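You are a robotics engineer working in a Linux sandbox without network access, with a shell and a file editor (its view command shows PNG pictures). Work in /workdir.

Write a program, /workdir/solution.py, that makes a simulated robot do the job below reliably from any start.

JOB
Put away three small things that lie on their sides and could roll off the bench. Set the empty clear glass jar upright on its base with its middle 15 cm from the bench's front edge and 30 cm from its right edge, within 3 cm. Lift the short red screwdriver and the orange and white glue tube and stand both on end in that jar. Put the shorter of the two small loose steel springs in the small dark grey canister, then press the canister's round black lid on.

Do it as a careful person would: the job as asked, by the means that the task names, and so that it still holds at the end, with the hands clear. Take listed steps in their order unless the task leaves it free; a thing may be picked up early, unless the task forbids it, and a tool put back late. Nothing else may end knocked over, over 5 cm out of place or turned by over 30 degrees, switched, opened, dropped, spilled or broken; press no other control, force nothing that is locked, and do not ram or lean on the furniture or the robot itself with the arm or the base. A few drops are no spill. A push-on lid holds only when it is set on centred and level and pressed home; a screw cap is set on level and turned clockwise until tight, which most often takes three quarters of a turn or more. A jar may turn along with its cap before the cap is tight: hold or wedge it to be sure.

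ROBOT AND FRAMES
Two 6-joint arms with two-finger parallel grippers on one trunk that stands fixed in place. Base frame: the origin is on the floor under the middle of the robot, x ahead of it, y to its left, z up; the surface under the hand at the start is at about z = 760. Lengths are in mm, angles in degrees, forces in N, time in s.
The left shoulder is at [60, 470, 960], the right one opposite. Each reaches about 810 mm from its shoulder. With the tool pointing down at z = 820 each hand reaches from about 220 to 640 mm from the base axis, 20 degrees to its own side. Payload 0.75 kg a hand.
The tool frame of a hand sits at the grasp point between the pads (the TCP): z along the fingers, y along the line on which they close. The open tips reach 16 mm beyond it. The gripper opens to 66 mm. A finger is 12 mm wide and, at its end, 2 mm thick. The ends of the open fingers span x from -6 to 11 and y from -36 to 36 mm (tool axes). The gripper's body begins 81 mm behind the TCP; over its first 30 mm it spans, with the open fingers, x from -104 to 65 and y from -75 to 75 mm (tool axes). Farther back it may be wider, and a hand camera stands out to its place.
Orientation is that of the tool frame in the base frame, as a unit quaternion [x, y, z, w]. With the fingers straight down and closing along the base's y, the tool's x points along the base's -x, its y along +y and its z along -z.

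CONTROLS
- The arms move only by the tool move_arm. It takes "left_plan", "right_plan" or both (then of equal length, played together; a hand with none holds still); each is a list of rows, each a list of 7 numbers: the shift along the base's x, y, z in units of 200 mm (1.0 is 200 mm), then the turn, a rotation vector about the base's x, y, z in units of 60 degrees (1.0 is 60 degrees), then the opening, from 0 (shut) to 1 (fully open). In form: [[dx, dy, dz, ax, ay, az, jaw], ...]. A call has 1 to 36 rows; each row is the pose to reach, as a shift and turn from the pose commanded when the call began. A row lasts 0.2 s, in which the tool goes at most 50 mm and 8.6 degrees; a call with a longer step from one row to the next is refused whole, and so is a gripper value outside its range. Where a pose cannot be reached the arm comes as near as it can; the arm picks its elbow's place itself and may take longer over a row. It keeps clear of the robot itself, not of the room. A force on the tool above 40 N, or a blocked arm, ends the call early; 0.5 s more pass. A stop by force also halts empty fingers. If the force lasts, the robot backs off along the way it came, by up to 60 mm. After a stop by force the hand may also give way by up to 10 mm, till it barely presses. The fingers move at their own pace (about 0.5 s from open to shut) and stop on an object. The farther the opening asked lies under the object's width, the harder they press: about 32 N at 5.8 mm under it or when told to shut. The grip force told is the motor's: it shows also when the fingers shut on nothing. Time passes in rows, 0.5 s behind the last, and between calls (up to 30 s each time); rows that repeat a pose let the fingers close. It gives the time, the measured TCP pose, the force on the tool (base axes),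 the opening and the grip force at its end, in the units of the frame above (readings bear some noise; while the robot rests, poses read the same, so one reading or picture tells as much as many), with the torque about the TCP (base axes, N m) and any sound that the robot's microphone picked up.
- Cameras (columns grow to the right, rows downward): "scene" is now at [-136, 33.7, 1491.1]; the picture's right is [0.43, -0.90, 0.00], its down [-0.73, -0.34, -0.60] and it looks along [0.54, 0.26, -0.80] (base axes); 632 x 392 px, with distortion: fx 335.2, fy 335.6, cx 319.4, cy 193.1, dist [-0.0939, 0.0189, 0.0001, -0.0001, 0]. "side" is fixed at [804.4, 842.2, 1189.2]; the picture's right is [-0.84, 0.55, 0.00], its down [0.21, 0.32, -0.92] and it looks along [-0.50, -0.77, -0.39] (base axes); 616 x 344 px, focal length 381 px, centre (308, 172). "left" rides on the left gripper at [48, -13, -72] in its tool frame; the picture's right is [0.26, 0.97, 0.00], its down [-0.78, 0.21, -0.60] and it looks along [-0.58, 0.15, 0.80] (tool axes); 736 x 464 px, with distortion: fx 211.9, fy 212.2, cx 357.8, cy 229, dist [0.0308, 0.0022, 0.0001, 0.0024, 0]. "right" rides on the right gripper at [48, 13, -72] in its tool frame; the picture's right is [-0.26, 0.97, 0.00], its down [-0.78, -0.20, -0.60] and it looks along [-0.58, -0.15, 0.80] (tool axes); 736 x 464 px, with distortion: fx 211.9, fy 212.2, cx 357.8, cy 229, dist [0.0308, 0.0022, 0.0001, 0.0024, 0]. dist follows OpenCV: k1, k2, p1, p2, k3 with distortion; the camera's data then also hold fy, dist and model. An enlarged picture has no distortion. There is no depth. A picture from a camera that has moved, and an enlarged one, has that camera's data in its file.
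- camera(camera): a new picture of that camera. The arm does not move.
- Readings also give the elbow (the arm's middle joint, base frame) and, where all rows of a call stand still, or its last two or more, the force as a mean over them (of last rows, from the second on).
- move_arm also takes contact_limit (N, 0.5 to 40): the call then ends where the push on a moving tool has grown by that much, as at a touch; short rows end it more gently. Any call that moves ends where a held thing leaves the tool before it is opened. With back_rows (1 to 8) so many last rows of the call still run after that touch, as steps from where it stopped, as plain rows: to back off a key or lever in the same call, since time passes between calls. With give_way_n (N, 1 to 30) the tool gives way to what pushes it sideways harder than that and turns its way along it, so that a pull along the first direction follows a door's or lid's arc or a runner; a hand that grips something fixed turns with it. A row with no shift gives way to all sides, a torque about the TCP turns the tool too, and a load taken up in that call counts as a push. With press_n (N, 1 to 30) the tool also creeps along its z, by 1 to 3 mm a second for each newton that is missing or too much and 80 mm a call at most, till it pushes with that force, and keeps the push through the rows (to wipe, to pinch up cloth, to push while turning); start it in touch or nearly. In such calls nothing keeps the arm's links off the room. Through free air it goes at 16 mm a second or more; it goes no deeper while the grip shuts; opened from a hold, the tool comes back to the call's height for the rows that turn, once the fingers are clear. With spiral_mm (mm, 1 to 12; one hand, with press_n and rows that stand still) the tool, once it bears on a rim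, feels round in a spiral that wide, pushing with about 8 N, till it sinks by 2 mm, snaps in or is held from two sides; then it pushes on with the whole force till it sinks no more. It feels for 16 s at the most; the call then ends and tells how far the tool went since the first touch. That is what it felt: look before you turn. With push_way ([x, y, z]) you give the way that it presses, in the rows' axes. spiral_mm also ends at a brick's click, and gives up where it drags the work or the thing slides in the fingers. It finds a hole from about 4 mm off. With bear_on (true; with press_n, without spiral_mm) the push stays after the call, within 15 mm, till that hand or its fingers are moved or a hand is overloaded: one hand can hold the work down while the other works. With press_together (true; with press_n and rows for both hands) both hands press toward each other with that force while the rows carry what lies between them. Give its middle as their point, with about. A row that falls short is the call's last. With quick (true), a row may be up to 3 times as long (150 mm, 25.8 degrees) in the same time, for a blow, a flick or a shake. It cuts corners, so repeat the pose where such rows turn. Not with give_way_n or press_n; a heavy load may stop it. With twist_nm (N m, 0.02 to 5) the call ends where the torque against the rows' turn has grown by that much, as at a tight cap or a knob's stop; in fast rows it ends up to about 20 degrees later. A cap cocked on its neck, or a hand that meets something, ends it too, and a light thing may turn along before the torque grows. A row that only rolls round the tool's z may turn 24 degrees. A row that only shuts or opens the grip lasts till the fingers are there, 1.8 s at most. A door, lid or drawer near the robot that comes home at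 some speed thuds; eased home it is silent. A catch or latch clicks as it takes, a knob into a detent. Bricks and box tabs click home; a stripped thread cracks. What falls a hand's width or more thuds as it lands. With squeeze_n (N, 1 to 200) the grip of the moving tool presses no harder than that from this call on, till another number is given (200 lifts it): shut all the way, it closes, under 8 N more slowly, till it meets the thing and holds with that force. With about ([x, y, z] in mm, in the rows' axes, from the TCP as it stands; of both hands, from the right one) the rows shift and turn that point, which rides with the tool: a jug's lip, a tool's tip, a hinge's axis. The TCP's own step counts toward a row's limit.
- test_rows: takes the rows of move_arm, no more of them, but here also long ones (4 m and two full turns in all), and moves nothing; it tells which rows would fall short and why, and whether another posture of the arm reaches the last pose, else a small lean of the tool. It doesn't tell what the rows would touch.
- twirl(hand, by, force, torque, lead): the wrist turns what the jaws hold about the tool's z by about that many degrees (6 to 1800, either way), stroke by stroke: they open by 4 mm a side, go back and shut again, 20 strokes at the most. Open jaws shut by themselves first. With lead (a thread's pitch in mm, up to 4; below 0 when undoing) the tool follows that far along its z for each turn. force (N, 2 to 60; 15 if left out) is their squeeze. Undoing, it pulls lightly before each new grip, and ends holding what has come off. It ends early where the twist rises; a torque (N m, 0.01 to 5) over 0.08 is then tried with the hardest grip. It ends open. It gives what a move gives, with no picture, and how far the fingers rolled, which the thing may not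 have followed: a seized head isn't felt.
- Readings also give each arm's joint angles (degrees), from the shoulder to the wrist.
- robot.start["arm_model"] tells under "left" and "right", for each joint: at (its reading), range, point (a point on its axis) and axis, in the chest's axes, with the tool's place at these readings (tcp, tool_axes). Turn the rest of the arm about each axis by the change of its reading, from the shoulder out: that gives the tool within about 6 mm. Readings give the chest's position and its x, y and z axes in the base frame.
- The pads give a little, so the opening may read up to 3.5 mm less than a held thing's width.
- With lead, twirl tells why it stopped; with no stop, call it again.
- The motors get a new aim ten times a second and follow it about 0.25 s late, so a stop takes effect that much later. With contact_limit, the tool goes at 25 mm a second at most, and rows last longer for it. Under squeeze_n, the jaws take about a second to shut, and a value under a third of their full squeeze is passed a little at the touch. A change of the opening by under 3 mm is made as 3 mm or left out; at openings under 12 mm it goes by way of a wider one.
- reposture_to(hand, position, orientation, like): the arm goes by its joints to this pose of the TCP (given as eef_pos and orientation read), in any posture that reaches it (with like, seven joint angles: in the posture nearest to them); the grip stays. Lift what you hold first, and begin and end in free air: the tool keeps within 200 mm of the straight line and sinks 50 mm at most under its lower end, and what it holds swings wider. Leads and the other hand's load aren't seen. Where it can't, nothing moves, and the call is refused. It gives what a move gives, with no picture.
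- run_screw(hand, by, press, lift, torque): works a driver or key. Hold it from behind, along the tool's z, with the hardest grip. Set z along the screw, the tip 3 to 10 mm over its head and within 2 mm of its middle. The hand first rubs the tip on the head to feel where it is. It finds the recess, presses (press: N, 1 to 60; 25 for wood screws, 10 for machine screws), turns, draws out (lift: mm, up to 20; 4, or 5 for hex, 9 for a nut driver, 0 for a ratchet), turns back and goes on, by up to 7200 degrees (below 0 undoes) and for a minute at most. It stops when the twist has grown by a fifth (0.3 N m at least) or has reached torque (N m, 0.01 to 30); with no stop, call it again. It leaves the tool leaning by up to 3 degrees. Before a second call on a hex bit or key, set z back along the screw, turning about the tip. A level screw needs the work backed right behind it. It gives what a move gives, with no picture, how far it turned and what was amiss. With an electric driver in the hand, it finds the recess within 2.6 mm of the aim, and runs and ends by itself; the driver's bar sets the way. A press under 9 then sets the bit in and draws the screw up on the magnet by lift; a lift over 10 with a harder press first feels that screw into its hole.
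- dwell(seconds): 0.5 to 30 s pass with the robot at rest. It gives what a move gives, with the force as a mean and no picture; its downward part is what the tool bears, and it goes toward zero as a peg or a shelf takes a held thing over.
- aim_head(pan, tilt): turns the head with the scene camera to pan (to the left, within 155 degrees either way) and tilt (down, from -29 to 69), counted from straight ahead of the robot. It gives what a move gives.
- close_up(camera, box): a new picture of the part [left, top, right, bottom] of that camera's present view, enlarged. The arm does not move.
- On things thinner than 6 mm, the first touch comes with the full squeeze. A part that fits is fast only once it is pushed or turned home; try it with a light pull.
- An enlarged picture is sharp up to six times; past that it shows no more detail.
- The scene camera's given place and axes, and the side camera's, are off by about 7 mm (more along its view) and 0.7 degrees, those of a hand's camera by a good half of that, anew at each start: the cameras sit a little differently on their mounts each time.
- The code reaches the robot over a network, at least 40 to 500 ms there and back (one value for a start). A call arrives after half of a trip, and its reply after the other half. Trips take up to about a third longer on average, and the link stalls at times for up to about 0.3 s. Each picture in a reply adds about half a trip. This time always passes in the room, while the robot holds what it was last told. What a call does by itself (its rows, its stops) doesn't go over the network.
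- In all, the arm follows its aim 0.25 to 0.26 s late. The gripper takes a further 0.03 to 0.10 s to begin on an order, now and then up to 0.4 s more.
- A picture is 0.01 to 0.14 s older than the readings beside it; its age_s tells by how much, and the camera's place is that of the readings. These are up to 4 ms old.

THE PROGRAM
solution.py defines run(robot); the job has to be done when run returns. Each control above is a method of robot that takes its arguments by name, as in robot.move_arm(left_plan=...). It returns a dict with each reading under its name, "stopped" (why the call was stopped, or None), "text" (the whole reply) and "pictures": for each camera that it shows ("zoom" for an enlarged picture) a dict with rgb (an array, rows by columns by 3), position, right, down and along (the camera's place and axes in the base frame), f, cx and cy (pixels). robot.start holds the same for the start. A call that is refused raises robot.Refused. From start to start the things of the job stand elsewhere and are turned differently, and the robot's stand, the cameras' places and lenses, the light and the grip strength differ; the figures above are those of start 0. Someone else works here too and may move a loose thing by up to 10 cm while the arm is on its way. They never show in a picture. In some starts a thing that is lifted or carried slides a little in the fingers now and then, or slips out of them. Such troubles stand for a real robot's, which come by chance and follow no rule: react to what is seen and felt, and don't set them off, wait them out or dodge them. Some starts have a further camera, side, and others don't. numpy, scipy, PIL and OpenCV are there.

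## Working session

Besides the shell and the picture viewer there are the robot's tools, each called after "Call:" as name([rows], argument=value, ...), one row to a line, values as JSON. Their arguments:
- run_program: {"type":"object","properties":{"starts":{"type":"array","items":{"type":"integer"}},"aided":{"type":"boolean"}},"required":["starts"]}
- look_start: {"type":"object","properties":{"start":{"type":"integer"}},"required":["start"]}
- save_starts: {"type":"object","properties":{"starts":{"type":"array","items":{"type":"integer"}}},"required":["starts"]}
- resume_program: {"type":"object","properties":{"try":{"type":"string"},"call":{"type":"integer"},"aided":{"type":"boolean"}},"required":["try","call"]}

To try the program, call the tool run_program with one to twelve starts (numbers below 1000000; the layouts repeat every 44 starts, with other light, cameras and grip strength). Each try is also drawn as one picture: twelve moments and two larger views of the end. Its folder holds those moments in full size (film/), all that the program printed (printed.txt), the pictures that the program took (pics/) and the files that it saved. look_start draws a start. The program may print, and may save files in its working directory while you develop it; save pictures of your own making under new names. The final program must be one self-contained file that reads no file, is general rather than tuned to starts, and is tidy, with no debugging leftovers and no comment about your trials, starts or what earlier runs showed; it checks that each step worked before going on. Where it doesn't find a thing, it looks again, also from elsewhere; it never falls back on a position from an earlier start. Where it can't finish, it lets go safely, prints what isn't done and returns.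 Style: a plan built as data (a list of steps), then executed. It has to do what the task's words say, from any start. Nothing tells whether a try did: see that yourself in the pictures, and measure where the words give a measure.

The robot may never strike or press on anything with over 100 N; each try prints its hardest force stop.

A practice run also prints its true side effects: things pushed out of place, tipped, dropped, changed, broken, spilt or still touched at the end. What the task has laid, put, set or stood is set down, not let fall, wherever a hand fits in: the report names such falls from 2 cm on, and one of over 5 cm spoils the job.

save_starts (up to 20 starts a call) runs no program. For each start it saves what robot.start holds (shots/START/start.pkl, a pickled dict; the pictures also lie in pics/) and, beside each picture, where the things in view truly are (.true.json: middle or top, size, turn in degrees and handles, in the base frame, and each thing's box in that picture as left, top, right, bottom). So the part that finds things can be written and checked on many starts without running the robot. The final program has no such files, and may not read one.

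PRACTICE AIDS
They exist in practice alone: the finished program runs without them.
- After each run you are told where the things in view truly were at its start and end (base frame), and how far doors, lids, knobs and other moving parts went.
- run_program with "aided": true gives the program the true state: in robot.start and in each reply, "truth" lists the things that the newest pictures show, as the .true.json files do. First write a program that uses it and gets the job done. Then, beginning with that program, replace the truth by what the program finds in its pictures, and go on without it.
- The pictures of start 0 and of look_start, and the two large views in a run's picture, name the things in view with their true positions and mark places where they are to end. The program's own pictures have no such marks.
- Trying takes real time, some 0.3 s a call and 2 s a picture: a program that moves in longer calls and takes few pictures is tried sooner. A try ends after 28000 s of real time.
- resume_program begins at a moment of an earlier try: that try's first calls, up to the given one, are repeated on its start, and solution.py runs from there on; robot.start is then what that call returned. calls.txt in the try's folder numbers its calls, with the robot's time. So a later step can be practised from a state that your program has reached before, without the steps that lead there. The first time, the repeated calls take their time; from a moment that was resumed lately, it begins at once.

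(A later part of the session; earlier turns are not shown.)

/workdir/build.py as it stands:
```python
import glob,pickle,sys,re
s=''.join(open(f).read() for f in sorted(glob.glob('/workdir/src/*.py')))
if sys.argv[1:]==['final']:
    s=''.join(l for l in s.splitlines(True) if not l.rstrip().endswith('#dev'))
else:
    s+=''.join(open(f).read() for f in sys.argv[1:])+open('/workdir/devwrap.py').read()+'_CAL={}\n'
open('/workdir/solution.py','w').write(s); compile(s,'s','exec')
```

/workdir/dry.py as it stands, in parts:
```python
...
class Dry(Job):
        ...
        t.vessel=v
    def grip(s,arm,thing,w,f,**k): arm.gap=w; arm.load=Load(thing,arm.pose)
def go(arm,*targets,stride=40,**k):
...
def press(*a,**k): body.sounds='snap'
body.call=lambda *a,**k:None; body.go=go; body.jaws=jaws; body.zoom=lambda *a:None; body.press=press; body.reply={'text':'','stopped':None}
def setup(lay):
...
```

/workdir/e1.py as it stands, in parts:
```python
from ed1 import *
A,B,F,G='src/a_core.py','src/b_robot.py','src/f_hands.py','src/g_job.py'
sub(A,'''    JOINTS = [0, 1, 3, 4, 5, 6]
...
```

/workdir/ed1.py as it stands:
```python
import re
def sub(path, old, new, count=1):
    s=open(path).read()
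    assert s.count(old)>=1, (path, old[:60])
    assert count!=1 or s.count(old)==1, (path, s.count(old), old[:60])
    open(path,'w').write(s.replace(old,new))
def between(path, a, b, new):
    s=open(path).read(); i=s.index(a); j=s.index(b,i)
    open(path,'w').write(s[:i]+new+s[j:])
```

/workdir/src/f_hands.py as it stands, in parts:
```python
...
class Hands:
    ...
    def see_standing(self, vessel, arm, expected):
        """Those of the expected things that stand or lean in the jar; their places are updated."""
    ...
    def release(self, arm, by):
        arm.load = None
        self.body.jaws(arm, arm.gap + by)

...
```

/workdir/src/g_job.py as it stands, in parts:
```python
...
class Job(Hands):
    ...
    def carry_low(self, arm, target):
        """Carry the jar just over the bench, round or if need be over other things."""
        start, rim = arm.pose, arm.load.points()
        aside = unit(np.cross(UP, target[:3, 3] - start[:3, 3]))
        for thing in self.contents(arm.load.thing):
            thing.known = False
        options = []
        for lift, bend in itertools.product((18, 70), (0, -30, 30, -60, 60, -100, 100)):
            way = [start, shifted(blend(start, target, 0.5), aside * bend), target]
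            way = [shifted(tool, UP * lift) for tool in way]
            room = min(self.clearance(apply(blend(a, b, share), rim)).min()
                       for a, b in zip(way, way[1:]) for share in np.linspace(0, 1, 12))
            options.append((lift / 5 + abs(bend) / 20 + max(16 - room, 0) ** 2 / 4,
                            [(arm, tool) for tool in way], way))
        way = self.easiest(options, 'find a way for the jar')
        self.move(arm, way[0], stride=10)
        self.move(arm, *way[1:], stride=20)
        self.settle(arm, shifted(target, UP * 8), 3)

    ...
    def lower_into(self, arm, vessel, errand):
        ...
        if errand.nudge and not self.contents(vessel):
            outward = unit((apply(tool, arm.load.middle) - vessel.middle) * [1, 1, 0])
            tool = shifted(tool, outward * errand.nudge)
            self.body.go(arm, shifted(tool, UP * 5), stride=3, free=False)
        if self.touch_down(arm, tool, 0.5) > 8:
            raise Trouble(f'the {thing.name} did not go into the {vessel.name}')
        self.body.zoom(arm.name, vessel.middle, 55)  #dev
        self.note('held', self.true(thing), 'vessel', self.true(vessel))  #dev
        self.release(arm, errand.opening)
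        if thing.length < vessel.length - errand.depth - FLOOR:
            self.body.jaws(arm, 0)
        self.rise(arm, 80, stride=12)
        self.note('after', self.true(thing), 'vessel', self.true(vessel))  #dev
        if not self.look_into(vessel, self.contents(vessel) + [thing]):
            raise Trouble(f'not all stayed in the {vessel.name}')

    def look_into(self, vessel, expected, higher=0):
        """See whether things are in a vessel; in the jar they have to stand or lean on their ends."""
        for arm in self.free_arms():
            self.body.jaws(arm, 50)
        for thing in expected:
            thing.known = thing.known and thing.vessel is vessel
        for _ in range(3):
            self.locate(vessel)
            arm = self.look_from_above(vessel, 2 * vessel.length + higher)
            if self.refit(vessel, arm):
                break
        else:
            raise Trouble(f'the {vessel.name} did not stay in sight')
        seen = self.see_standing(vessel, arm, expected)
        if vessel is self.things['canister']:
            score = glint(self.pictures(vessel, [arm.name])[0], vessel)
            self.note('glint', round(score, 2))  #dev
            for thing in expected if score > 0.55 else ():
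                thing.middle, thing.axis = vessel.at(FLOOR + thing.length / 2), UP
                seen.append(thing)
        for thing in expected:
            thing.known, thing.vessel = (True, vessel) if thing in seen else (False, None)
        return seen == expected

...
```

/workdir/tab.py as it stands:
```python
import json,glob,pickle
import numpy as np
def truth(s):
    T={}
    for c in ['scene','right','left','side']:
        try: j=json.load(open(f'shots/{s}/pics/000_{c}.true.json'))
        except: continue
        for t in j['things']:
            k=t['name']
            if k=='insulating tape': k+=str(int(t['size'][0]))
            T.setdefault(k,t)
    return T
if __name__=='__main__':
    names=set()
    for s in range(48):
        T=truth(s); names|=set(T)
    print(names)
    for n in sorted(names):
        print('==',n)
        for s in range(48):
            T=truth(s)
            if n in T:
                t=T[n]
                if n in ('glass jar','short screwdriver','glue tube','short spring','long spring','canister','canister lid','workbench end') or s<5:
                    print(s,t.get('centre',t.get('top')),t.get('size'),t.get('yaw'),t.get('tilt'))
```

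```bash
cd /workdir && cat > e2.py <<'EOF'
from ed1 import *
G='src/g_job.py'
sub(G,'''        for thing in expected:
            thing.known = thing.known and thing.vessel is vessel
''','')
sub(G,'''        self.release(arm, errand.opening)
''','''        thing.known = False
        self.release(arm, errand.opening)
''')
between('dry.py',"    def look_into","    def grip",'''    def see_standing(s,v,a,e): return list(e) if v.name!='canister' else []
    def pictures(s,*a): return [None]
''')
sub('dry.py',"body.press=press;","body.press=press; body.push=press; glint=lambda *a:1;")
EOF
python3 e2.py && export OMP_NUM_THREADS=1 && (python3 dry.py 0 > v/d0.txt 2>&1 & python3 dry.py 36 > v/d36.txt 2>&1; wait; cat v/d0.txt v/d36.txt)
```

```text
0 24 s: touch the bench cost 0.0 [('left', 'h-52 p0 r0', 35, 22)]
touch the bench cost 9.1 [('right', 'h61 p15 r0', 25, 19)]
carry the jar cost 12.1 [('left', 'h-58 p30 r0', 24, 34), ('left', 'h-52 p30 r0', 48, 31)]
find a way for the jar cost 7.4 [('left', 'h-58 p30 r-0', 26, 73), ('left', 'h-55 p30 r-0', 39, 81), ('left', 'h-52 p30 r0', 50, 39)]
== set the jar at its place True 3s
take the screwdriver cost 40 False
take the screwdriver cost 2.4 [('left', 'h7 p10 r-7', 29, 20)]
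reach into the glass jar cost 13.1 [('right', 'h63 p36 r0', 26, 49)]
take the screwdriver cost 2.4 [('left', 'h7 p10 r-7', 29, 20)]
take the screwdriver cost 2.4 [('left', 'h7 p10 r-7', 29, 20)]
pass the screwdriver on cost 1.0 [('left', 'h-90 p71 r0', 32, 58), ('right', 'h90 p71 r0', 41, 41)]
reach into the glass jar cost 5.0 [('right', 'h63 p36 r0', 26, 49)]
look at the glass jar cost 27.3 [('right', 'h63 p36 r0', 42, 143)]
reach into the glass jar cost 3.5 [('right', 'h63 p36 r0', 26, 49)]
look at the glass jar cost 3.0 [('left', 'h-52 p0 r0', 34, 131)]
== stand the screwdriver in the jar True 4s
take the glue tube cost 40 False
take the glue tube cost 7.0 [('left', 'h-68 p5 r14', 31, 20)]
reach into the glass jar cost 21.2 [('left', 'h-40 p12 r0', 41, 26)]
take the glue tube cost 40 False
take the glue tube cost 7.0 [('left', 'h-68 p5 r14', 31, 20)]
set the glue tube down cost 17.4 [('left', 'h29 p5 r-10', 24, 30), ('right', 'h29 p10 r0', 25, 32)]
take the glue tube cost 1.7 [('right', 'h29 p20 r0', 30, 20)]
pass the glue tube on cost 1.0 [('right', 'h90 p61 r0', 49, 41), ('left', 'h-90 p61 r0', 50, 70)]
reach into the glass jar cost 3.1 [('left', 'h-60 p12 r0', 41, 27)]
look at the glass jar cost 2.1 [('left', 'h-60 p12 r0', 49, 128)]
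reach into the glass jar cost 1.2 [('left', 'h-60 p12 r0', 41, 27)]
look at the glass jar cost 0.9 [('left', 'h-52 p0 r0', 34, 104)]
== stand the glue tube in the jar True 13s
take the short spring cost 40 False
take the short spring cost 11.7 [('left', 'h21 p10 r0', 23, 16)]
reach into the canister cost 0.0 [('right', 'h68 p12 r0', 40, 60)]
take the short spring cost 11.7 [('left', 'h21 p10 r0', 23, 16)]
take the short spring cost 11.7 [('left', 'h21 p10 r0', 23, 16)]
pass the short spring on cost 0.7 [('left', 'h-90 p56 r0', 48, 55), ('right', 'h90 p56 r0', 49, 18)]
reach into the canister cost 1.6 [('right', 'h68 p12 r0', 40, 60)]
look at the canister cost 1.9 [('right', 'h68 p12 r0', 40, 101)]
reach into the canister cost 0.0 [('right', 'h68 p12 r0', 40, 60)]
look at the canister cost 1.2 [('right', 'h68 p0 r0', 30, 103)]
glint 1
== put the short spring in the canister True 2s
bring the lid to the canister cost 0.0 [('right', 'h54 p0 r0', 35, 36), ('right', 'h68 p0 r0', 34, 63)]
reach the canister cost 0.1 [('right', 'h53 p-0 r0', 34, 65)]
look at the canister cost 1.9 [('right', 'h53 p-0 r0', 28, 75)]
reach the canister cost 0.0 [('right', 'h53 p-0 r0', 34, 65)]
  push 8 snap None [-0.  0. -3.] [6.1 3.4 0.5] 35.4  vessel 
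look at the canister lid cost 0.9 [('right', 'h68 p0 r0', 31, 114)]
== press the lid on the canister True 1s
look at the glass jar cost 3.0 [('left', 'h-52 p0 r0', 34, 114)]
== look over the result True 1s
36 27 s: touch the bench cost 0.0 [('left', 'h-51 p0 r0', 34, 32)]
touch the bench cost 11.3 [('right', 'h64 p15 r0', 27, 40)]
carry the jar cost 4.4 [('left', 'h-52 p20 r0', 30, 39), ('left', 'h-46 p20 r0', 50, 42)]
find a way for the jar cost 3.6 [('left', 'h-52 p20 r0', 32, 78), ('left', 'h-49 p20 r0', 43, 104), ('left', 'h-46 p20 r0', 51, 51)]
== set the jar at its place True 1s
take the screwdriver cost 40 False
take the screwdriver cost 4.6 [('left', 'h7 p5 r-7', 27, 19)]
reach into the glass jar cost 20.0 [('left', 'h-46 p12 r0', 51, 49)]
take the screwdriver cost 40 False
take the screwdriver cost 4.6 [('left', 'h7 p5 r-7', 27, 19)]
set the screwdriver down cost 15.3 [('left', 'h64 p5 r-10', 28, 52), ('right', 'h64 p10 r0', 25, 49)]
take the screwdriver cost 1.4 [('right', 'h64 p20 r0', 31, 39)]
pass the screwdriver on cost 1.0 [('right', 'h90 p64 r0', 41, 42), ('left', 'h-90 p64 r0', 41, 73)]
reach into the glass jar cost 2.2 [('left', 'h-46 p12 r0', 51, 49)]
look at the glass jar cost 5.0 [('left', 'h-46 p12 r0', 54, 133)]
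reach into the glass jar cost 0.0 [('left', 'h-46 p12 r0', 51, 49)]
look at the glass jar cost 1.3 [('left', 'h-46 p0 r0', 41, 129)]
== stand the screwdriver in the jar True 9s
take the glue tube cost 40 False
take the glue tube cost 9.0 [('left', 'h-68 p5 r7', 28, 15)]
reach into the glass jar cost 21.2 [('left', 'h-60 p12 r0', 46, 25)]
take the glue tube cost 40 False
take the glue tube cost 9.0 [('left', 'h-68 p5 r7', 28, 15)]
set the glue tube down cost 20.7 [('left', 'h34 p5 r0', 25, 52), ('right', 'h34 p10 r0', 24, 57)]
take the glue tube cost 2.1 [('right', 'h34 p20 r0', 29, 47)]
pass the glue tube on cost 1.0 [('right', 'h90 p61 r0', 42, 42), ('left', 'h-90 p61 r0', 43, 71)]
reach into the glass jar cost 3.1 [('left', 'h-60 p12 r0', 46, 25)]
look at the glass jar cost 2.4 [('left', 'h-60 p12 r0', 55, 128)]
reach into the glass jar cost 1.2 [('left', 'h-60 p12 r0', 46, 25)]
look at the glass jar cost 1.1 [('left', 'h-46 p0 r0', 41, 105)]
== stand the glue tube in the jar True 10s
take the short spring cost 40 False
take the short spring cost 14.8 [('left', 'h21 p0 r0', 21, 18)]
reach into the canister cost 8.8 [('right', 'h1 p15 r0', 37, 19)]
take the short spring cost 14.8 [('left', 'h21 p0 r0', 21, 18)]
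take the short spring cost 14.8 [('left', 'h21 p0 r0', 21, 18)]
pass the short spring on cost 0.0 [('left', 'h-90 p56 r0', 51, 55), ('right', 'h90 p56 r0', 41, 20)]
reach into the canister cost 9.4 [('right', 'h1 p22 r0', 38, 31)]
look at the canister cost 4.4 [('right', 'h1 p22 r0', 42, 21)]
reach into the canister cost 6.3 [('right', 'h1 p22 r0', 38, 31)]
look at the canister cost 3.0 [('right', 'h96 p0 r0', 30, 43)]
glint 1
== put the short spring in the canister True 2s
bring the lid to the canister cost 17.7 [('right', 'h28 p35 r0', 38, 41), ('right', 'h21 p35 r0', 43, 22)]
reach the canister cost 0.5 [('right', 'h21 p35 r0', 43, 22)]
look at the canister cost 9.2 [('right', 'h21 p35 r0', 50, 31)]
reach the canister cost 0.0 [('right', 'h21 p35 r0', 43, 22)]
  push 8 snap None [ 0. -0. -3.] [ 6.1  2.5 -0.1] 35.4  vessel 
look at the canister lid cost 2.8 [('right', 'h96 p0 r0', 31, 43)]
== press the lid on the canister True 2s
look at the glass jar cost 3.0 [('left', 'h-46 p0 r0', 41, 114)]
== look over the result True 1s
```

```bash
cd /workdir && python3 build.py
```

```text
(no output)
```

Call:
run_program(starts=[100,101,102,103,104,105,106,107,108,109,110,111], aided=true)

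```text
start 100: the program ran to its end; ended at 648 s after 328 calls; force stops 0; side effects: none; picture: runs/022_start100/film.png
truly, at the start (base frame, mm): glass jar middle [444.0, -79.0, 792.0], turned 133.0 degrees; workbench end top [300.0, 0.0, 760.0], turned -90.0 degrees; short screwdriver middle [582.0, 403.0, 770.0], turned -99.0 degrees; glue tube middle [585.0, 439.0, 767.0], turned 23.0 degrees; short spring middle [586.0, 305.0, 764.0], turned -69.0 degrees; canister middle [293.0, -30.0, 784.0], turned 121.0 degrees; canister lid middle [320.0, -110.0, 763.0], turned -90.0 degrees; lid middle [542.0, -59.0, 824.0], turned -155.0 degrees; flux jar middle [542.0, -59.0, 794.0], turned -155.0 degrees; soldering iron middle [409.0, 295.0, 837.0], turned 28.0 degrees; handle rest middle [289.0, 230.0, 808.0], turned -152.0 degrees; drilling block middle [566.0, 32.0, 802.0], turned -152.0 degrees; cloth tape middle [479.0, 146.0, 784.0], turned -90.0 degrees; slip-joint pliers handle middle [395.0, 246.0, 768.0], turned to 0.0 degrees (shut 0.0, open 28.0); slip-joint pliers middle [405.0, 272.0, 768.0], turned -155.0 degrees; bag of cable middle [691.0, -111.0, 831.0], turned -90.0 degrees
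truly, at the end (base frame, mm): glass jar middle [360.0, 98.0, 792.0], turned 150.0 degrees; workbench end top [300.0, 0.0, 760.0], turned -90.0 degrees; short screwdriver middle [353.0, 111.0, 811.0], turned -139.0 degrees; glue tube middle [365.0, 92.0, 795.0], turned 153.0 degrees; short spring middle [292.0, -30.0, 777.0], turned -142.0 degrees; canister middle [291.0, -33.0, 784.0], turned 116.0 degrees; insulating tape middle [393.0, 408.0, 786.0], turned -90.0 degrees; soldering iron middle [409.0, 295.0, 837.0], turned 28.0 degrees; insulating tape middle [402.0, 395.0, 768.0], turned -90.0 degrees; long-nose pliers middle [467.0, 464.0, 766.0], turned -173.0 degrees; long-nose pliers handle middle [449.0, 448.0, 766.0], turned to -0.0 degrees (shut 0.0, open 28.0); large screwdriver middle [541.0, 548.0, 773.0], turned -65.0 degrees; sixth tuner key middle [509.0, 551.0, 795.0], turned to -0.0 degrees (shut 0.0, open 360.0); fifth tuner key middle [536.0, 537.0, 795.0], turned to -0.0 degrees (shut 0.0, open 360.0); tape scrap middle [447.0, 382.0, 766.0], turned -90.0 degrees; guitar neck middle [429.0, 660.0, 781.0], turned -33.0 degrees
truly, parts that move: slip-joint pliers handle turns from 0 (shut) to 28 (open) degrees: 0 at the start, 0 to 0 on the way, 0 at the end; long-nose pliers handle turns from 0 (shut) to 28 (open) degrees: -0 at the start, -0 to -0 on the way, -0 at the end; sixth tuner key turns from 0 (shut) to 360 (open) degrees: -0 at the start, -0 to -0 on the way, -0 at the end; fifth tuner key turns from 0 (shut) to 360 (open) degrees: -0 at the start, -0 to -0 on the way, -0 at the end; fourth tuner key turns from 0 (shut) to 360 (open) degrees: -0 at the start, -0 to -0 on the way, -0 at the end; third tuner key turns from 0 (shut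) to 360 (open) degrees: -0 at the start, -0 to -0 on the way, -0 at the end; second tuner key turns from 0 (shut) to 360 (open) degrees: -0 at the start, -0 to -0 on the way, -0 at the end; first tuner key turns from 0 (shut) to 360 (open) degrees: -0 at the start, -0 to -0 on the way, -0 at the end
real s 1127

start 101: the program ran to its end; ended at 601 s after 318 calls; force stops 0; side effects: none; picture: runs/022_start101/film.png
truly, at the start (base frame, mm): glass jar middle [382.0, -69.0, 792.0], turned 15.0 degrees; workbench end top [300.0, 0.0, 760.0], turned -90.0 degrees; short screwdriver middle [582.0, 403.0, 770.0], turned -99.0 degrees; glue tube middle [585.0, 439.0, 767.0], turned 23.0 degrees; short spring middle [586.0, 304.0, 764.0], turned -69.0 degrees; canister middle [292.0, 20.0, 784.0], turned 7.0 degrees; soldering iron middle [409.0, 295.0, 837.0], turned 28.0 degrees; handle rest middle [289.0, 230.0, 808.0], turned -152.0 degrees; slip-joint pliers middle [405.0, 272.0, 768.0], turned -155.0 degrees; slip-joint pliers handle middle [395.0, 246.0, 768.0], turned to 0.0 degrees (shut 0.0, open 28.0); insulating tape middle [393.0, 408.0, 786.0], turned -90.0 degrees; insulating tape middle [402.0, 395.0, 768.0], turned -90.0 degrees; tape scrap middle [447.0, 382.0, 766.0], turned -90.0 degrees; cloth tape middle [479.0, 146.0, 784.0], turned -90.0 degrees; iron stand middle [494.0, 355.0, 807.0], turned -165.0 degrees; canister lid middle [320.0, -110.0, 763.0], turned -90.0 degrees
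truly, at the end (base frame, mm): glass jar middle [359.0, 104.0, 792.0], turned 24.0 degrees; workbench end top [300.0, 0.0, 760.0], turned -90.0 degrees; short screwdriver middle [352.0, 116.0, 811.0], turned -136.0 degrees; glue tube middle [364.0, 95.0, 795.0], turned 99.0 degrees; short spring middle [294.0, 22.0, 777.0], turned -95.0 degrees; canister middle [292.0, 17.0, 784.0], turned 5.0 degrees; insulating tape middle [393.0, 408.0, 786.0], turned -90.0 degrees; soldering iron middle [410.0, 295.0, 837.0], turned 28.0 degrees; guitar string middle [351.0, 609.0, 767.0]; insulating tape middle [402.0, 395.0, 768.0], turned -90.0 degrees; long-nose pliers middle [468.0, 464.0, 766.0], turned -173.0 degrees; long-nose pliers handle middle [449.0, 448.0, 766.0], turned to -0.0 degrees (shut 0.0, open 28.0); large screwdriver middle [541.0, 548.0, 773.0], turned -65.0 degrees; sixth tuner key middle [509.0, 550.0, 795.0], turned to 0.0 degrees (shut 0.0, open 360.0); guitar string middle [352.0, 677.0, 777.0]; fifth tuner key middle [536.0, 537.0, 795.0], turned to 0.0 degrees (shut 0.0, open 360.0)
truly, parts that move: slip-joint pliers handle turns from 0 (shut) to 28 (open) degrees: 0 at the start, 0 to 0 on the way, 0 at the end; long-nose pliers handle turns from 0 (shut) to 28 (open) degrees: -0 at the start, -0 to -0 on the way, -0 at the end; sixth tuner key turns from 0 (shut) to 360 (open) degrees: -0 at the start, -0 to -0 on the way, 0 at the end; fifth tuner key turns from 0 (shut) to 360 (open) degrees: -0 at the start, -0 to -0 on the way, 0 at the end; fourth tuner key turns from 0 (shut) to 360 (open) degrees: -0 at the start, -0 to -0 on the way, 0 at the end; third tuner key turns from 0 (shut) to 360 (open) degrees: -0 at the start, -0 to -0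 on the way, 0 at the end; second tuner key turns from 0 (shut) to 360 (open) degrees: -0 at the start, -0 to -0 on the way, 0 at the end; first tuner key turns from 0 (shut) to 360 (open) degrees: -0 at the start, -0 to -0 on the way, 0 at the end
real s 1123

start 102: the program ran to its end; ended at 588 s after 322 calls; force stops 0; side effects: none; picture: runs/022_start102/film.png
truly, at the start (base frame, mm): glass jar middle [446.0, -28.0, 792.0], turned -91.0 degrees; workbench end top [300.0, 0.0, 760.0], turned -90.0 degrees; short screwdriver middle [582.0, 403.0, 770.0], turned -99.0 degrees; glue tube middle [585.0, 439.0, 767.0], turned 23.0 degrees; short spring middle [586.0, 304.0, 764.0], turned -69.0 degrees; canister middle [270.0, 16.0, 784.0], turned 117.0 degrees; soldering iron middle [409.0, 295.0, 837.0], turned 28.0 degrees; handle rest middle [289.0, 230.0, 808.0], turned -152.0 degrees; canister lid middle [320.0, -110.0, 763.0], turned -90.0 degrees; slip-joint pliers handle middle [395.0, 246.0, 768.0], turned to 0.0 degrees (shut 0.0, open 28.0); slip-joint pliers middle [405.0, 272.0, 768.0], turned -155.0 degrees; lid middle [542.0, -59.0, 824.0], turned -155.0 degrees; cloth tape middle [479.0, 146.0, 784.0], turned -90.0 degrees; insulating tape middle [393.0, 408.0, 786.0], turned -90.0 degrees; insulating tape middle [402.0, 395.0, 768.0], turned -90.0 degrees; long spring middle [506.0, 217.0, 764.0], turned -55.0 degrees
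truly, at the end (base frame, mm): glass jar middle [365.0, 112.0, 792.0], turned -74.0 degrees; workbench end top [300.0, 0.0, 760.0], turned -90.0 degrees; short screwdriver middle [360.0, 126.0, 811.0], turned -139.0 degrees; glue tube middle [365.0, 106.0, 795.0], turned 135.0 degrees; short spring middle [272.0, 16.0, 777.0], turned -137.0 degrees; canister middle [270.0, 12.0, 784.0], turned 117.0 degrees; insulating tape middle [393.0, 408.0, 786.0], turned -90.0 degrees; soldering iron middle [410.0, 295.0, 837.0], turned 28.0 degrees; guitar string middle [351.0, 609.0, 767.0]; insulating tape middle [402.0, 395.0, 768.0], turned -90.0 degrees; long-nose pliers middle [468.0, 464.0, 766.0], turned -173.0 degrees; long-nose pliers handle middle [449.0, 448.0, 766.0], turned to -0.0 degrees (shut 0.0, open 28.0); large screwdriver middle [541.0, 548.0, 773.0], turned -65.0 degrees; sixth tuner key middle [509.0, 550.0, 795.0], turned to -0.0 degrees (shut 0.0, open 360.0); guitar string middle [352.0, 677.0, 777.0]; tape scrap middle [447.0, 382.0, 766.0], turned -90.0 degrees
truly, parts that move: slip-joint pliers handle turns from 0 (shut) to 28 (open) degrees: 0 at the start, 0 to 0 on the way, 0 at the end; long-nose pliers handle turns from 0 (shut) to 28 (open) degrees: -0 at the start, -0 to -0 on the way, -0 at the end; sixth tuner key turns from 0 (shut) to 360 (open) degrees: -0 at the start, -0 to -0 on the way, -0 at the end; fifth tuner key turns from 0 (shut) to 360 (open) degrees: -0 at the start, -0 to -0 on the way, -0 at the end; fourth tuner key turns from 0 (shut) to 360 (open) degrees: -0 at the start, -0 to -0 on the way, -0 at the end; third tuner key turns from 0 (shut) to 360 (open) degrees: -0 at the start, -0 to -0 on the way, -0 at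 the end; second tuner key turns from 0 (shut) to 360 (open) degrees: -0 at the start, -0 to -0 on the way, -0 at the end; first tuner key turns from 0 (shut) to 360 (open) degrees: -0 at the start, -0 to -0 on the way, -0 at the end
Could not set the jar at its place at this try: something is in the way of the right hand.
real s 1082

start 103: the program ran to its end; ended at 648 s after 322 calls; force stops 0; side effects: none; picture: runs/022_start103/film.png
truly, at the start (base frame, mm): glass jar middle [448.0, -32.0, 792.0], turned 57.0 degrees; workbench end top [300.0, 0.0, 760.0], turned -90.0 degrees; short screwdriver middle [582.0, 403.0, 770.0], turned -99.0 degrees; glue tube middle [585.0, 439.0, 767.0], turned 23.0 degrees; short spring middle [586.0, 305.0, 764.0], turned -69.0 degrees; canister middle [237.0, 26.0, 784.0], turned 63.0 degrees; soldering iron middle [409.0, 295.0, 837.0], turned 28.0 degrees; canister lid middle [320.0, -110.0, 763.0], turned -90.0 degrees; lid middle [542.0, -59.0, 824.0], turned -155.0 degrees; insulating tape middle [393.0, 408.0, 786.0], turned -90.0 degrees; slip-joint pliers middle [405.0, 272.0, 768.0], turned -155.0 degrees; handle rest middle [289.0, 230.0, 808.0], turned -152.0 degrees; slip-joint pliers handle middle [395.0, 246.0, 768.0], turned to 0.0 degrees (shut 0.0, open 28.0); insulating tape middle [402.0, 395.0, 768.0], turned -90.0 degrees; flux jar middle [542.0, -59.0, 794.0], turned -155.0 degrees; tape scrap middle [447.0, 382.0, 766.0], turned -90.0 degrees
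truly, at the end (base frame, mm): glass jar middle [360.0, 103.0, 792.0], turned 69.0 degrees; workbench end top [300.0, 0.0, 760.0], turned -90.0 degrees; short screwdriver middle [353.0, 115.0, 811.0], turned -140.0 degrees; glue tube middle [365.0, 96.0, 795.0], turned 153.0 degrees; short spring middle [238.0, 27.0, 777.0], turned -93.0 degrees; canister middle [236.0, 22.0, 784.0], turned 55.0 degrees; insulating tape middle [393.0, 408.0, 786.0], turned -90.0 degrees; guitar string middle [351.0, 609.0, 767.0]; soldering iron middle [410.0, 295.0, 837.0], turned 28.0 degrees; insulating tape middle [402.0, 395.0, 768.0], turned -90.0 degrees; long-nose pliers middle [467.0, 464.0, 766.0], turned -173.0 degrees; long-nose pliers handle middle [449.0, 448.0, 766.0], turned to -0.0 degrees (shut 0.0, open 28.0); sixth tuner key middle [509.0, 551.0, 795.0], turned to -0.0 degrees (shut 0.0, open 360.0); large screwdriver middle [541.0, 548.0, 773.0], turned -65.0 degrees; guitar string middle [352.0, 677.0, 777.0]; fifth tuner key middle [536.0, 537.0, 795.0], turned to -0.0 degrees (shut 0.0, open 360.0)
truly, parts that move: slip-joint pliers handle turns from 0 (shut) to 28 (open) degrees: 0 at the start, 0 to 0 on the way, 0 at the end; long-nose pliers handle turns from 0 (shut) to 28 (open) degrees: -0 at the start, -0 to -0 on the way, -0 at the end; sixth tuner key turns from 0 (shut) to 360 (open) degrees: -0 at the start, -0 to -0 on the way, -0 at the end; fifth tuner key turns from 0 (shut) to 360 (open) degrees: -0 at the start, -0 to -0 on the way, -0 at the end; fourth tuner key turns from 0 (shut) to 360 (open) degrees: -0 at the start, -0 to -0 on the way, -0 at the end; third tuner key turns from 0 (shut) to 360 (open) degrees: -0 at the start, -0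 to -0 on the way, -0 at the end; second tuner key turns from 0 (shut) to 360 (open) degrees: -0 at the start, -0 to -0 on the way, -0 at the end; first tuner key turns from 0 (shut) to 360 (open) degrees: -0 at the start, -0 to -0 on the way, -0 at the end
real s 1126

start 104: the program ran to its end; ended at 901 s after 498 calls; force stops 0; side effects: none; picture: runs/022_start104/film.png
truly, at the start (base frame, mm): glass jar middle [414.0, 10.0, 792.0], turned 65.0 degrees; workbench end top [300.0, 50.0, 760.0], turned -90.0 degrees; short screwdriver middle [582.0, 453.0, 770.0], turned -99.0 degrees; glue tube middle [585.0, 489.0, 767.0], turned 23.0 degrees; short spring middle [586.0, 354.0, 764.0], turned -69.0 degrees; canister middle [305.0, 24.0, 784.0], turned 47.0 degrees; canister lid middle [320.0, -60.0, 763.0], turned -90.0 degrees; lid middle [542.0, -9.0, 824.0], turned -155.0 degrees; flux jar middle [542.0, -9.0, 794.0], turned -155.0 degrees; drilling block middle [566.0, 81.0, 802.0], turned -152.0 degrees; soldering iron middle [409.0, 345.0, 837.0], turned 28.0 degrees; cloth tape middle [479.0, 196.0, 784.0], turned -90.0 degrees; handle rest middle [289.0, 280.0, 808.0], turned -152.0 degrees; slip-joint pliers handle middle [395.0, 296.0, 768.0], turned to 0.0 degrees (shut 0.0, open 28.0); slip-joint pliers middle [405.0, 322.0, 768.0], turned -155.0 degrees; bag of cable middle [691.0, -61.0, 831.0], turned -90.0 degrees
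truly, at the end (base frame, mm): glass jar middle [358.0, 150.0, 792.0], turned 70.0 degrees; workbench end top [300.0, 50.0, 760.0], turned -90.0 degrees; short screwdriver middle [348.0, 160.0, 811.0], turned 108.0 degrees; glue tube middle [366.0, 144.0, 795.0], turned 117.0 degrees; short spring middle [302.0, 18.0, 777.0], turned -79.0 degrees; canister middle [302.0, 21.0, 784.0], turned 55.0 degrees; soldering iron middle [410.0, 345.0, 837.0], turned 28.0 degrees; insulating tape middle [393.0, 458.0, 786.0], turned -90.0 degrees; insulating tape middle [402.0, 445.0, 768.0], turned -90.0 degrees; long-nose pliers handle middle [449.0, 498.0, 766.0], turned to -0.0 degrees (shut 0.0, open 28.0); long-nose pliers middle [468.0, 514.0, 766.0], turned -173.0 degrees; tape scrap middle [447.0, 432.0, 766.0], turned -90.0 degrees; large screwdriver middle [541.0, 598.0, 773.0], turned -65.0 degrees; handle rest middle [289.0, 280.0, 808.0], turned -152.0 degrees; iron stand middle [494.0, 405.0, 807.0], turned -165.0 degrees; slip-joint pliers middle [405.0, 322.0, 768.0], turned -155.0 degrees
truly, parts that move: slip-joint pliers handle turns from 0 (shut) to 28 (open) degrees: 0 at the start, 0 to 0 on the way, 0 at the end; long-nose pliers handle turns from 0 (shut) to 28 (open) degrees: -0 at the start, -0 to -0 on the way, -0 at the end; fifth tuner key turns from 0 (shut) to 360 (open) degrees: -0 at the start, -0 to -0 on the way, -0 at the end; sixth tuner key turns from 0 (shut) to 360 (open) degrees: -0 at the start, -0 to -0 on the way, -0 at the end; second tuner key turns from 0 (shut) to 360 (open) degrees: -0 at the start, -0 to -0 on the way, -0 at the end; third tuner key turns from 0 (shut) to 360 (open) degrees: -0 at the start, -0 to -0 on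 the way, -0 at the end; first tuner key turns from 0 (shut) to 360 (open) degrees: -0 at the start, -0 to -0 on the way, -0 at the end; fourth tuner key turns from 0 (shut) to 360 (open) degrees: -0 at the start, -0 to -0 on the way, -0 at the end
Could not put the short spring in the canister at this try: not all stayed in the canister.
Could not put the short spring in the canister at this try: the short spring was not found.
real s 1286

start 105: the program ran to its end; ended at 675 s after 319 calls; force stops 0; side effects: none; picture: runs/022_start105/film.png
truly, at the start (base frame, mm): glass jar middle [454.0, -46.0, 792.0], turned -20.0 degrees; workbench end top [300.0, 0.0, 760.0], turned -90.0 degrees; short screwdriver middle [582.0, 403.0, 770.0], turned -99.0 degrees; glue tube middle [585.0, 439.0, 767.0], turned 23.0 degrees; short spring middle [586.0, 305.0, 764.0], turned -69.0 degrees; canister middle [339.0, 30.0, 784.0], turned -153.0 degrees; canister lid middle [320.0, -110.0, 763.0], turned -90.0 degrees; lid middle [542.0, -59.0, 824.0], turned -155.0 degrees; flux jar middle [542.0, -59.0, 794.0], turned -155.0 degrees; soldering iron middle [409.0, 295.0, 837.0], turned 28.0 degrees; drilling block middle [566.0, 32.0, 802.0], turned -152.0 degrees; handle rest middle [289.0, 230.0, 808.0], turned -152.0 degrees; cloth tape middle [479.0, 146.0, 784.0], turned -90.0 degrees; slip-joint pliers handle middle [395.0, 246.0, 768.0], turned to 0.0 degrees (shut 0.0, open 28.0); slip-joint pliers middle [405.0, 272.0, 768.0], turned -155.0 degrees; bag of cable middle [691.0, -111.0, 831.0], turned -90.0 degrees
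truly, at the end (base frame, mm): glass jar middle [365.0, 116.0, 792.0], turned -1.0 degrees; workbench end top [300.0, 0.0, 760.0], turned -90.0 degrees; short screwdriver middle [356.0, 127.0, 811.0], turned -139.0 degrees; glue tube middle [369.0, 110.0, 795.0], turned 153.0 degrees; short spring middle [335.0, 29.0, 777.0], turned -143.0 degrees; canister middle [335.0, 28.0, 784.0], turned -154.0 degrees; insulating tape middle [393.0, 408.0, 786.0], turned -90.0 degrees; soldering iron middle [410.0, 295.0, 837.0], turned 28.0 degrees; guitar string middle [351.0, 609.0, 767.0]; insulating tape middle [402.0, 395.0, 768.0], turned -90.0 degrees; long-nose pliers middle [467.0, 464.0, 766.0], turned -173.0 degrees; long-nose pliers handle middle [449.0, 448.0, 766.0], turned to -0.0 degrees (shut 0.0, open 28.0); sixth tuner key middle [509.0, 551.0, 795.0], turned to -0.0 degrees (shut 0.0, open 360.0); large screwdriver middle [541.0, 548.0, 773.0], turned -65.0 degrees; guitar string middle [352.0, 677.0, 777.0]; fifth tuner key middle [536.0, 537.0, 795.0], turned to -0.0 degrees (shut 0.0, open 360.0)
truly, parts that move: slip-joint pliers handle turns from 0 (shut) to 28 (open) degrees: 0 at the start, 0 to 0 on the way, 0 at the end; long-nose pliers handle turns from 0 (shut) to 28 (open) degrees: -0 at the start, -0 to -0 on the way, -0 at the end; sixth tuner key turns from 0 (shut) to 360 (open) degrees: -0 at the start, -0 to -0 on the way, -0 at the end; fifth tuner key turns from 0 (shut) to 360 (open) degrees: -0 at the start, -0 to -0 on the way, -0 at the end; fourth tuner key turns from 0 (shut) to 360 (open) degrees: -0 at the start, -0 to -0 on the way, -0 at the end; third tuner key turns from 0 (shut) to 360 (open) degrees: -0 at the start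, -0 to -0 on the way, -0 at the end; second tuner key turns from 0 (shut) to 360 (open) degrees: -0 at the start, -0 to -0 on the way, -0 at the end; first tuner key turns from 0 (shut) to 360 (open) degrees: -0 at the start, -0 to -0 on the way, -0 at the end
real s 1129

start 106: the program ran to its end; ended at 656 s after 334 calls; force stops 0; side effects: none; picture: runs/022_start106/film.png
truly, at the start (base frame, mm): glass jar middle [454.0, -67.0, 792.0], turned -75.0 degrees; workbench end top [300.0, 0.0, 760.0], turned -90.0 degrees; short screwdriver middle [582.0, 403.0, 770.0], turned -99.0 degrees; glue tube middle [585.0, 439.0, 767.0], turned 23.0 degrees; short spring middle [586.0, 304.0, 764.0], turned -69.0 degrees; canister middle [251.0, -77.0, 784.0], turned 69.0 degrees; soldering iron middle [409.0, 295.0, 837.0], turned 28.0 degrees; canister lid middle [320.0, -110.0, 763.0], turned -90.0 degrees; lid middle [542.0, -59.0, 824.0], turned -155.0 degrees; slip-joint pliers middle [405.0, 272.0, 768.0], turned -155.0 degrees; slip-joint pliers handle middle [395.0, 246.0, 768.0], turned to 0.0 degrees (shut 0.0, open 28.0); handle rest middle [289.0, 230.0, 808.0], turned -152.0 degrees; insulating tape middle [393.0, 408.0, 786.0], turned -90.0 degrees; flux jar middle [542.0, -59.0, 794.0], turned -155.0 degrees; iron stand middle [494.0, 355.0, 807.0], turned -165.0 degrees; cloth tape middle [479.0, 146.0, 784.0], turned -90.0 degrees
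truly, at the end (base frame, mm): glass jar middle [357.0, 100.0, 792.0], turned -62.0 degrees; workbench end top [300.0, 0.0, 760.0], turned -90.0 degrees; short screwdriver middle [350.0, 112.0, 811.0], turned -137.0 degrees; glue tube middle [360.0, 93.0, 795.0], turned 98.0 degrees; short spring middle [252.0, -76.0, 777.0], turned -143.0 degrees; canister middle [251.0, -80.0, 784.0], turned 62.0 degrees; insulating tape middle [393.0, 408.0, 786.0], turned -90.0 degrees; guitar string middle [351.0, 609.0, 767.0]; soldering iron middle [410.0, 295.0, 837.0], turned 28.0 degrees; insulating tape middle [402.0, 395.0, 768.0], turned -90.0 degrees; long-nose pliers middle [468.0, 464.0, 766.0], turned -173.0 degrees; long-nose pliers handle middle [449.0, 448.0, 766.0], turned to -0.0 degrees (shut 0.0, open 28.0); large screwdriver middle [541.0, 548.0, 773.0], turned -65.0 degrees; guitar string middle [352.0, 677.0, 777.0]; tape scrap middle [447.0, 382.0, 766.0], turned -90.0 degrees; fifth tuner key middle [536.0, 537.0, 795.0], turned to -0.0 degrees (shut 0.0, open 360.0)
truly, parts that move: slip-joint pliers handle turns from 0 (shut) to 28 (open) degrees: 0 at the start, 0 to 0 on the way, 0 at the end; long-nose pliers handle turns from 0 (shut) to 28 (open) degrees: -0 at the start, -0 to -0 on the way, -0 at the end; sixth tuner key turns from 0 (shut) to 360 (open) degrees: -0 at the start, -0 to -0 on the way, -0 at the end; fifth tuner key turns from 0 (shut) to 360 (open) degrees: -0 at the start, -0 to -0 on the way, -0 at the end; fourth tuner key turns from 0 (shut) to 360 (open) degrees: -0 at the start, -0 to -0 on the way, -0 at the end; third tuner key turns from 0 (shut) to 360 (open) degrees: -0 at the start, -0 to -0 on the way, -0 at the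 end; second tuner key turns from 0 (shut) to 360 (open) degrees: -0 at the start, -0 to -0 on the way, -0 at the end; first tuner key turns from 0 (shut) to 360 (open) degrees: -0 at the start, -0 to -0 on the way, -0 at the end
real s 1159

start 107: the program ran to its end; ended at 587 s after 316 calls; force stops 0; side effects: none; picture: runs/022_start107/film.png
truly, at the start (base frame, mm): glass jar middle [407.0, -74.0, 792.0], turned -34.0 degrees; workbench end top [300.0, 0.0, 760.0], turned -90.0 degrees; short screwdriver middle [582.0, 403.0, 770.0], turned -99.0 degrees; glue tube middle [585.0, 439.0, 767.0], turned 23.0 degrees; short spring middle [586.0, 305.0, 764.0], turned -69.0 degrees; canister middle [325.0, -3.0, 784.0], turned 171.0 degrees; canister lid middle [320.0, -110.0, 763.0], turned -90.0 degrees; lid middle [542.0, -59.0, 824.0], turned -155.0 degrees; soldering iron middle [409.0, 295.0, 837.0], turned 28.0 degrees; flux jar middle [542.0, -59.0, 794.0], turned -155.0 degrees; drilling block middle [566.0, 32.0, 802.0], turned -152.0 degrees; cloth tape middle [479.0, 146.0, 784.0], turned -90.0 degrees; handle rest middle [289.0, 230.0, 808.0], turned -152.0 degrees; slip-joint pliers middle [405.0, 272.0, 768.0], turned -155.0 degrees; slip-joint pliers handle middle [395.0, 246.0, 768.0], turned to 0.0 degrees (shut 0.0, open 28.0); insulating tape middle [393.0, 408.0, 786.0], turned -90.0 degrees
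truly, at the end (base frame, mm): glass jar middle [359.0, 100.0, 792.0], turned -38.0 degrees; workbench end top [300.0, 0.0, 760.0], turned -90.0 degrees; short screwdriver middle [351.0, 112.0, 811.0], turned -137.0 degrees; glue tube middle [365.0, 95.0, 795.0], turned 154.0 degrees; short spring middle [323.0, -4.0, 777.0], turned -104.0 degrees; canister middle [322.0, -6.0, 784.0], turned 160.0 degrees; insulating tape middle [393.0, 408.0, 786.0], turned -90.0 degrees; soldering iron middle [409.0, 295.0, 837.0], turned 28.0 degrees; insulating tape middle [402.0, 395.0, 768.0], turned -90.0 degrees; long-nose pliers middle [467.0, 464.0, 766.0], turned -173.0 degrees; long-nose pliers handle middle [449.0, 448.0, 766.0], turned to -0.0 degrees (shut 0.0, open 28.0); large screwdriver middle [541.0, 548.0, 773.0], turned -65.0 degrees; guitar string middle [352.0, 677.0, 777.0]; tape scrap middle [447.0, 382.0, 766.0], turned -90.0 degrees; fifth tuner key middle [536.0, 537.0, 795.0], turned to -0.0 degrees (shut 0.0, open 360.0); guitar neck middle [429.0, 660.0, 781.0], turned -33.0 degrees
truly, parts that move: slip-joint pliers handle turns from 0 (shut) to 28 (open) degrees: 0 at the start, 0 to 0 on the way, 0 at the end; long-nose pliers handle turns from 0 (shut) to 28 (open) degrees: -0 at the start, -0 to -0 on the way, -0 at the end; sixth tuner key turns from 0 (shut) to 360 (open) degrees: -0 at the start, -0 to -0 on the way, -0 at the end; fifth tuner key turns from 0 (shut) to 360 (open) degrees: -0 at the start, -0 to -0 on the way, -0 at the end; fourth tuner key turns from 0 (shut) to 360 (open) degrees: -0 at the start, -0 to -0 on the way, -0 at the end; third tuner key turns from 0 (shut) to 360 (open) degrees: -0 at the start, -0 to -0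 on the way, -0 at the end; second tuner key turns from 0 (shut) to 360 (open) degrees: -0 at the start, -0 to -0 on the way, -0 at the end; first tuner key turns from 0 (shut) to 360 (open) degrees: -0 at the start, -0 to -0 on the way, -0 at the end
real s 1050

start 108: the program ran to its end; ended at 250 s after 95 calls; force stops 0; side effects: none; picture: runs/022_start108/film.png
truly, at the start (base frame, mm): glass jar middle [468.0, -69.0, 792.0], turned 32.0 degrees; workbench end top [350.0, 0.0, 760.0], turned -90.0 degrees; short screwdriver middle [632.0, 403.0, 770.0], turned -99.0 degrees; glue tube middle [635.0, 439.0, 767.0], turned 23.0 degrees; short spring middle [636.0, 304.0, 764.0], turned -69.0 degrees; canister middle [285.0, 20.0, 784.0], turned 88.0 degrees; canister lid middle [370.0, -110.0, 763.0], turned -90.0 degrees; soldering iron middle [459.0, 295.0, 837.0], turned 28.0 degrees; handle rest middle [339.0, 230.0, 808.0], turned -152.0 degrees; lid middle [592.0, -59.0, 824.0], turned -155.0 degrees; slip-joint pliers middle [455.0, 272.0, 768.0], turned -155.0 degrees; slip-joint pliers handle middle [445.0, 246.0, 768.0], turned to 0.0 degrees (shut 0.0, open 28.0); flux jar middle [592.0, -59.0, 794.0], turned -155.0 degrees; insulating tape middle [443.0, 408.0, 786.0], turned -90.0 degrees; drilling block middle [616.0, 31.0, 802.0], turned -152.0 degrees; cloth tape middle [529.0, 146.0, 784.0], turned -90.0 degrees
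truly, at the end (base frame, mm): glass jar middle [468.0, -69.0, 792.0], turned 32.0 degrees; workbench end top [350.0, 0.0, 760.0], turned -90.0 degrees; short screwdriver middle [632.0, 403.0, 770.0], turned -99.0 degrees; glue tube middle [635.0, 439.0, 767.0], turned 23.0 degrees; short spring middle [636.0, 304.0, 764.0], turned -69.0 degrees; canister middle [285.0, 20.0, 784.0], turned 88.0 degrees; insulating tape middle [443.0, 408.0, 786.0], turned -90.0 degrees; guitar string middle [401.0, 609.0, 767.0]; soldering iron middle [459.0, 295.0, 837.0], turned 28.0 degrees; insulating tape middle [452.0, 395.0, 768.0], turned -90.0 degrees; long-nose pliers middle [518.0, 464.0, 766.0], turned -173.0 degrees; guitar string middle [402.0, 677.0, 777.0]; long-nose pliers handle middle [499.0, 448.0, 766.0], turned to -0.0 degrees (shut 0.0, open 28.0); large screwdriver middle [591.0, 548.0, 773.0], turned -65.0 degrees; sixth tuner key middle [559.0, 550.0, 795.0], turned to -0.0 degrees (shut 0.0, open 360.0); guitar neck middle [479.0, 660.0, 781.0], turned -33.0 degrees
truly, parts that move: slip-joint pliers handle turns from 0 (shut) to 28 (open) degrees: 0 at the start, 0 to 0 on the way, 0 at the end; long-nose pliers handle turns from 0 (shut) to 28 (open) degrees: -0 at the start, -0 to -0 on the way, -0 at the end; sixth tuner key turns from 0 (shut) to 360 (open) degrees: -0 at the start, -0 to -0 on the way, -0 at the end; fifth tuner key turns from 0 (shut) to 360 (open) degrees: -0 at the start, -0 to -0 on the way, -0 at the end
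Could not set the jar at its place at this try: the right hand has no free way.
Could not set the jar at its place at this try: the right hand has no free way.
Could not set the jar at its place at this try: the right hand has no free way.
Could not set the jar at its place at this try: the right hand has no free way.
Could not set the jar at its place at this try: the right hand has no free way.
Could not set the jar at its place at this try: the right hand has no free way.
Not done: set the jar at its place.
Not done: stand the screwdriver in the jar.
Not done: stand the glue tube in the jar.
Not done: put the short spring in the canister.
Not done: press the lid on the canister.
Not done: look over the result.
real s 636

start 109: the program ran to its end; ended at 701 s after 344 calls; force stops 0; side effects: none; picture: runs/022_start109/film.png
truly, at the start (base frame, mm): glass jar middle [403.0, -60.0, 792.0], turned 18.0 degrees; workbench end top [300.0, 0.0, 760.0], turned -90.0 degrees; short screwdriver middle [582.0, 403.0, 770.0], turned -99.0 degrees; glue tube middle [585.0, 439.0, 767.0], turned 23.0 degrees; short spring middle [586.0, 304.0, 764.0], turned -69.0 degrees; canister middle [264.0, -25.0, 784.0], turned -123.0 degrees; canister lid middle [320.0, -110.0, 763.0], turned -90.0 degrees; lid middle [542.0, -59.0, 824.0], turned -155.0 degrees; soldering iron middle [409.0, 295.0, 837.0], turned 28.0 degrees; flux jar middle [542.0, -59.0, 794.0], turned -155.0 degrees; handle rest middle [289.0, 230.0, 808.0], turned -152.0 degrees; drilling block middle [566.0, 31.0, 802.0], turned -152.0 degrees; slip-joint pliers handle middle [395.0, 246.0, 768.0], turned to 0.0 degrees (shut 0.0, open 28.0); slip-joint pliers middle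 [405.0, 272.0, 768.0], turned -155.0 degrees; cloth tape middle [479.0, 146.0, 784.0], turned -90.0 degrees; insulating tape middle [393.0, 408.0, 786.0], turned -90.0 degrees
truly, at the end (base frame, mm): glass jar middle [356.0, 99.0, 792.0], turned 48.0 degrees; workbench end top [300.0, 0.0, 760.0], turned -90.0 degrees; short screwdriver middle [351.0, 112.0, 811.0], turned -139.0 degrees; glue tube middle [357.0, 91.0, 795.0], turned 134.0 degrees; short spring middle [300.0, 53.0, 777.0], turned -138.0 degrees; canister middle [298.0, 50.0, 784.0], turned -120.0 degrees; insulating tape middle [393.0, 408.0, 786.0], turned -90.0 degrees; soldering iron middle [410.0, 295.0, 837.0], turned 28.0 degrees; insulating tape middle [402.0, 395.0, 768.0], turned -90.0 degrees; long-nose pliers middle [468.0, 464.0, 766.0], turned -173.0 degrees; long-nose pliers handle middle [449.0, 448.0, 766.0], turned to -0.0 degrees (shut 0.0, open 28.0); large screwdriver middle [541.0, 548.0, 773.0], turned -65.0 degrees; sixth tuner key middle [509.0, 550.0, 795.0], turned to -0.0 degrees (shut 0.0, open 360.0); guitar string middle [352.0, 677.0, 777.0]; tape scrap middle [447.0, 382.0, 766.0], turned -90.0 degrees; fifth tuner key middle [536.0, 537.0, 795.0], turned to -0.0 degrees (shut 0.0, open 360.0)
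truly, parts that move: slip-joint pliers handle turns from 0 (shut) to 28 (open) degrees: 0 at the start, 0 to 0 on the way, 0 at the end; long-nose pliers handle turns from 0 (shut) to 28 (open) degrees: -0 at the start, -0 to -0 on the way, -0 at the end; sixth tuner key turns from 0 (shut) to 360 (open) degrees: -0 at the start, -0 to -0 on the way, -0 at the end; fifth tuner key turns from 0 (shut) to 360 (open) degrees: -0 at the start, -0 to -0 on the way, -0 at the end; fourth tuner key turns from 0 (shut) to 360 (open) degrees: -0 at the start, -0 to -0 on the way, -0 at the end; third tuner key turns from 0 (shut) to 360 (open) degrees: -0 at the start, -0 to -0 on the way, -0 at the end; second tuner key turns from 0 (shut) to 360 (open) degrees: -0 at the start, -0 to -0 on the way, -0 at the end; first tuner key turns from 0 (shut) to 360 (open) degrees: -0 at the start, -0 to -0 on the way, -0 at the end
Could not set the jar at its place at this try: something is in the way of the left hand.
real s 1168

start 110: the program ran to its end; ended at 664 s after 336 calls; force stops 0; side effects: none; picture: runs/022_start110/film.png
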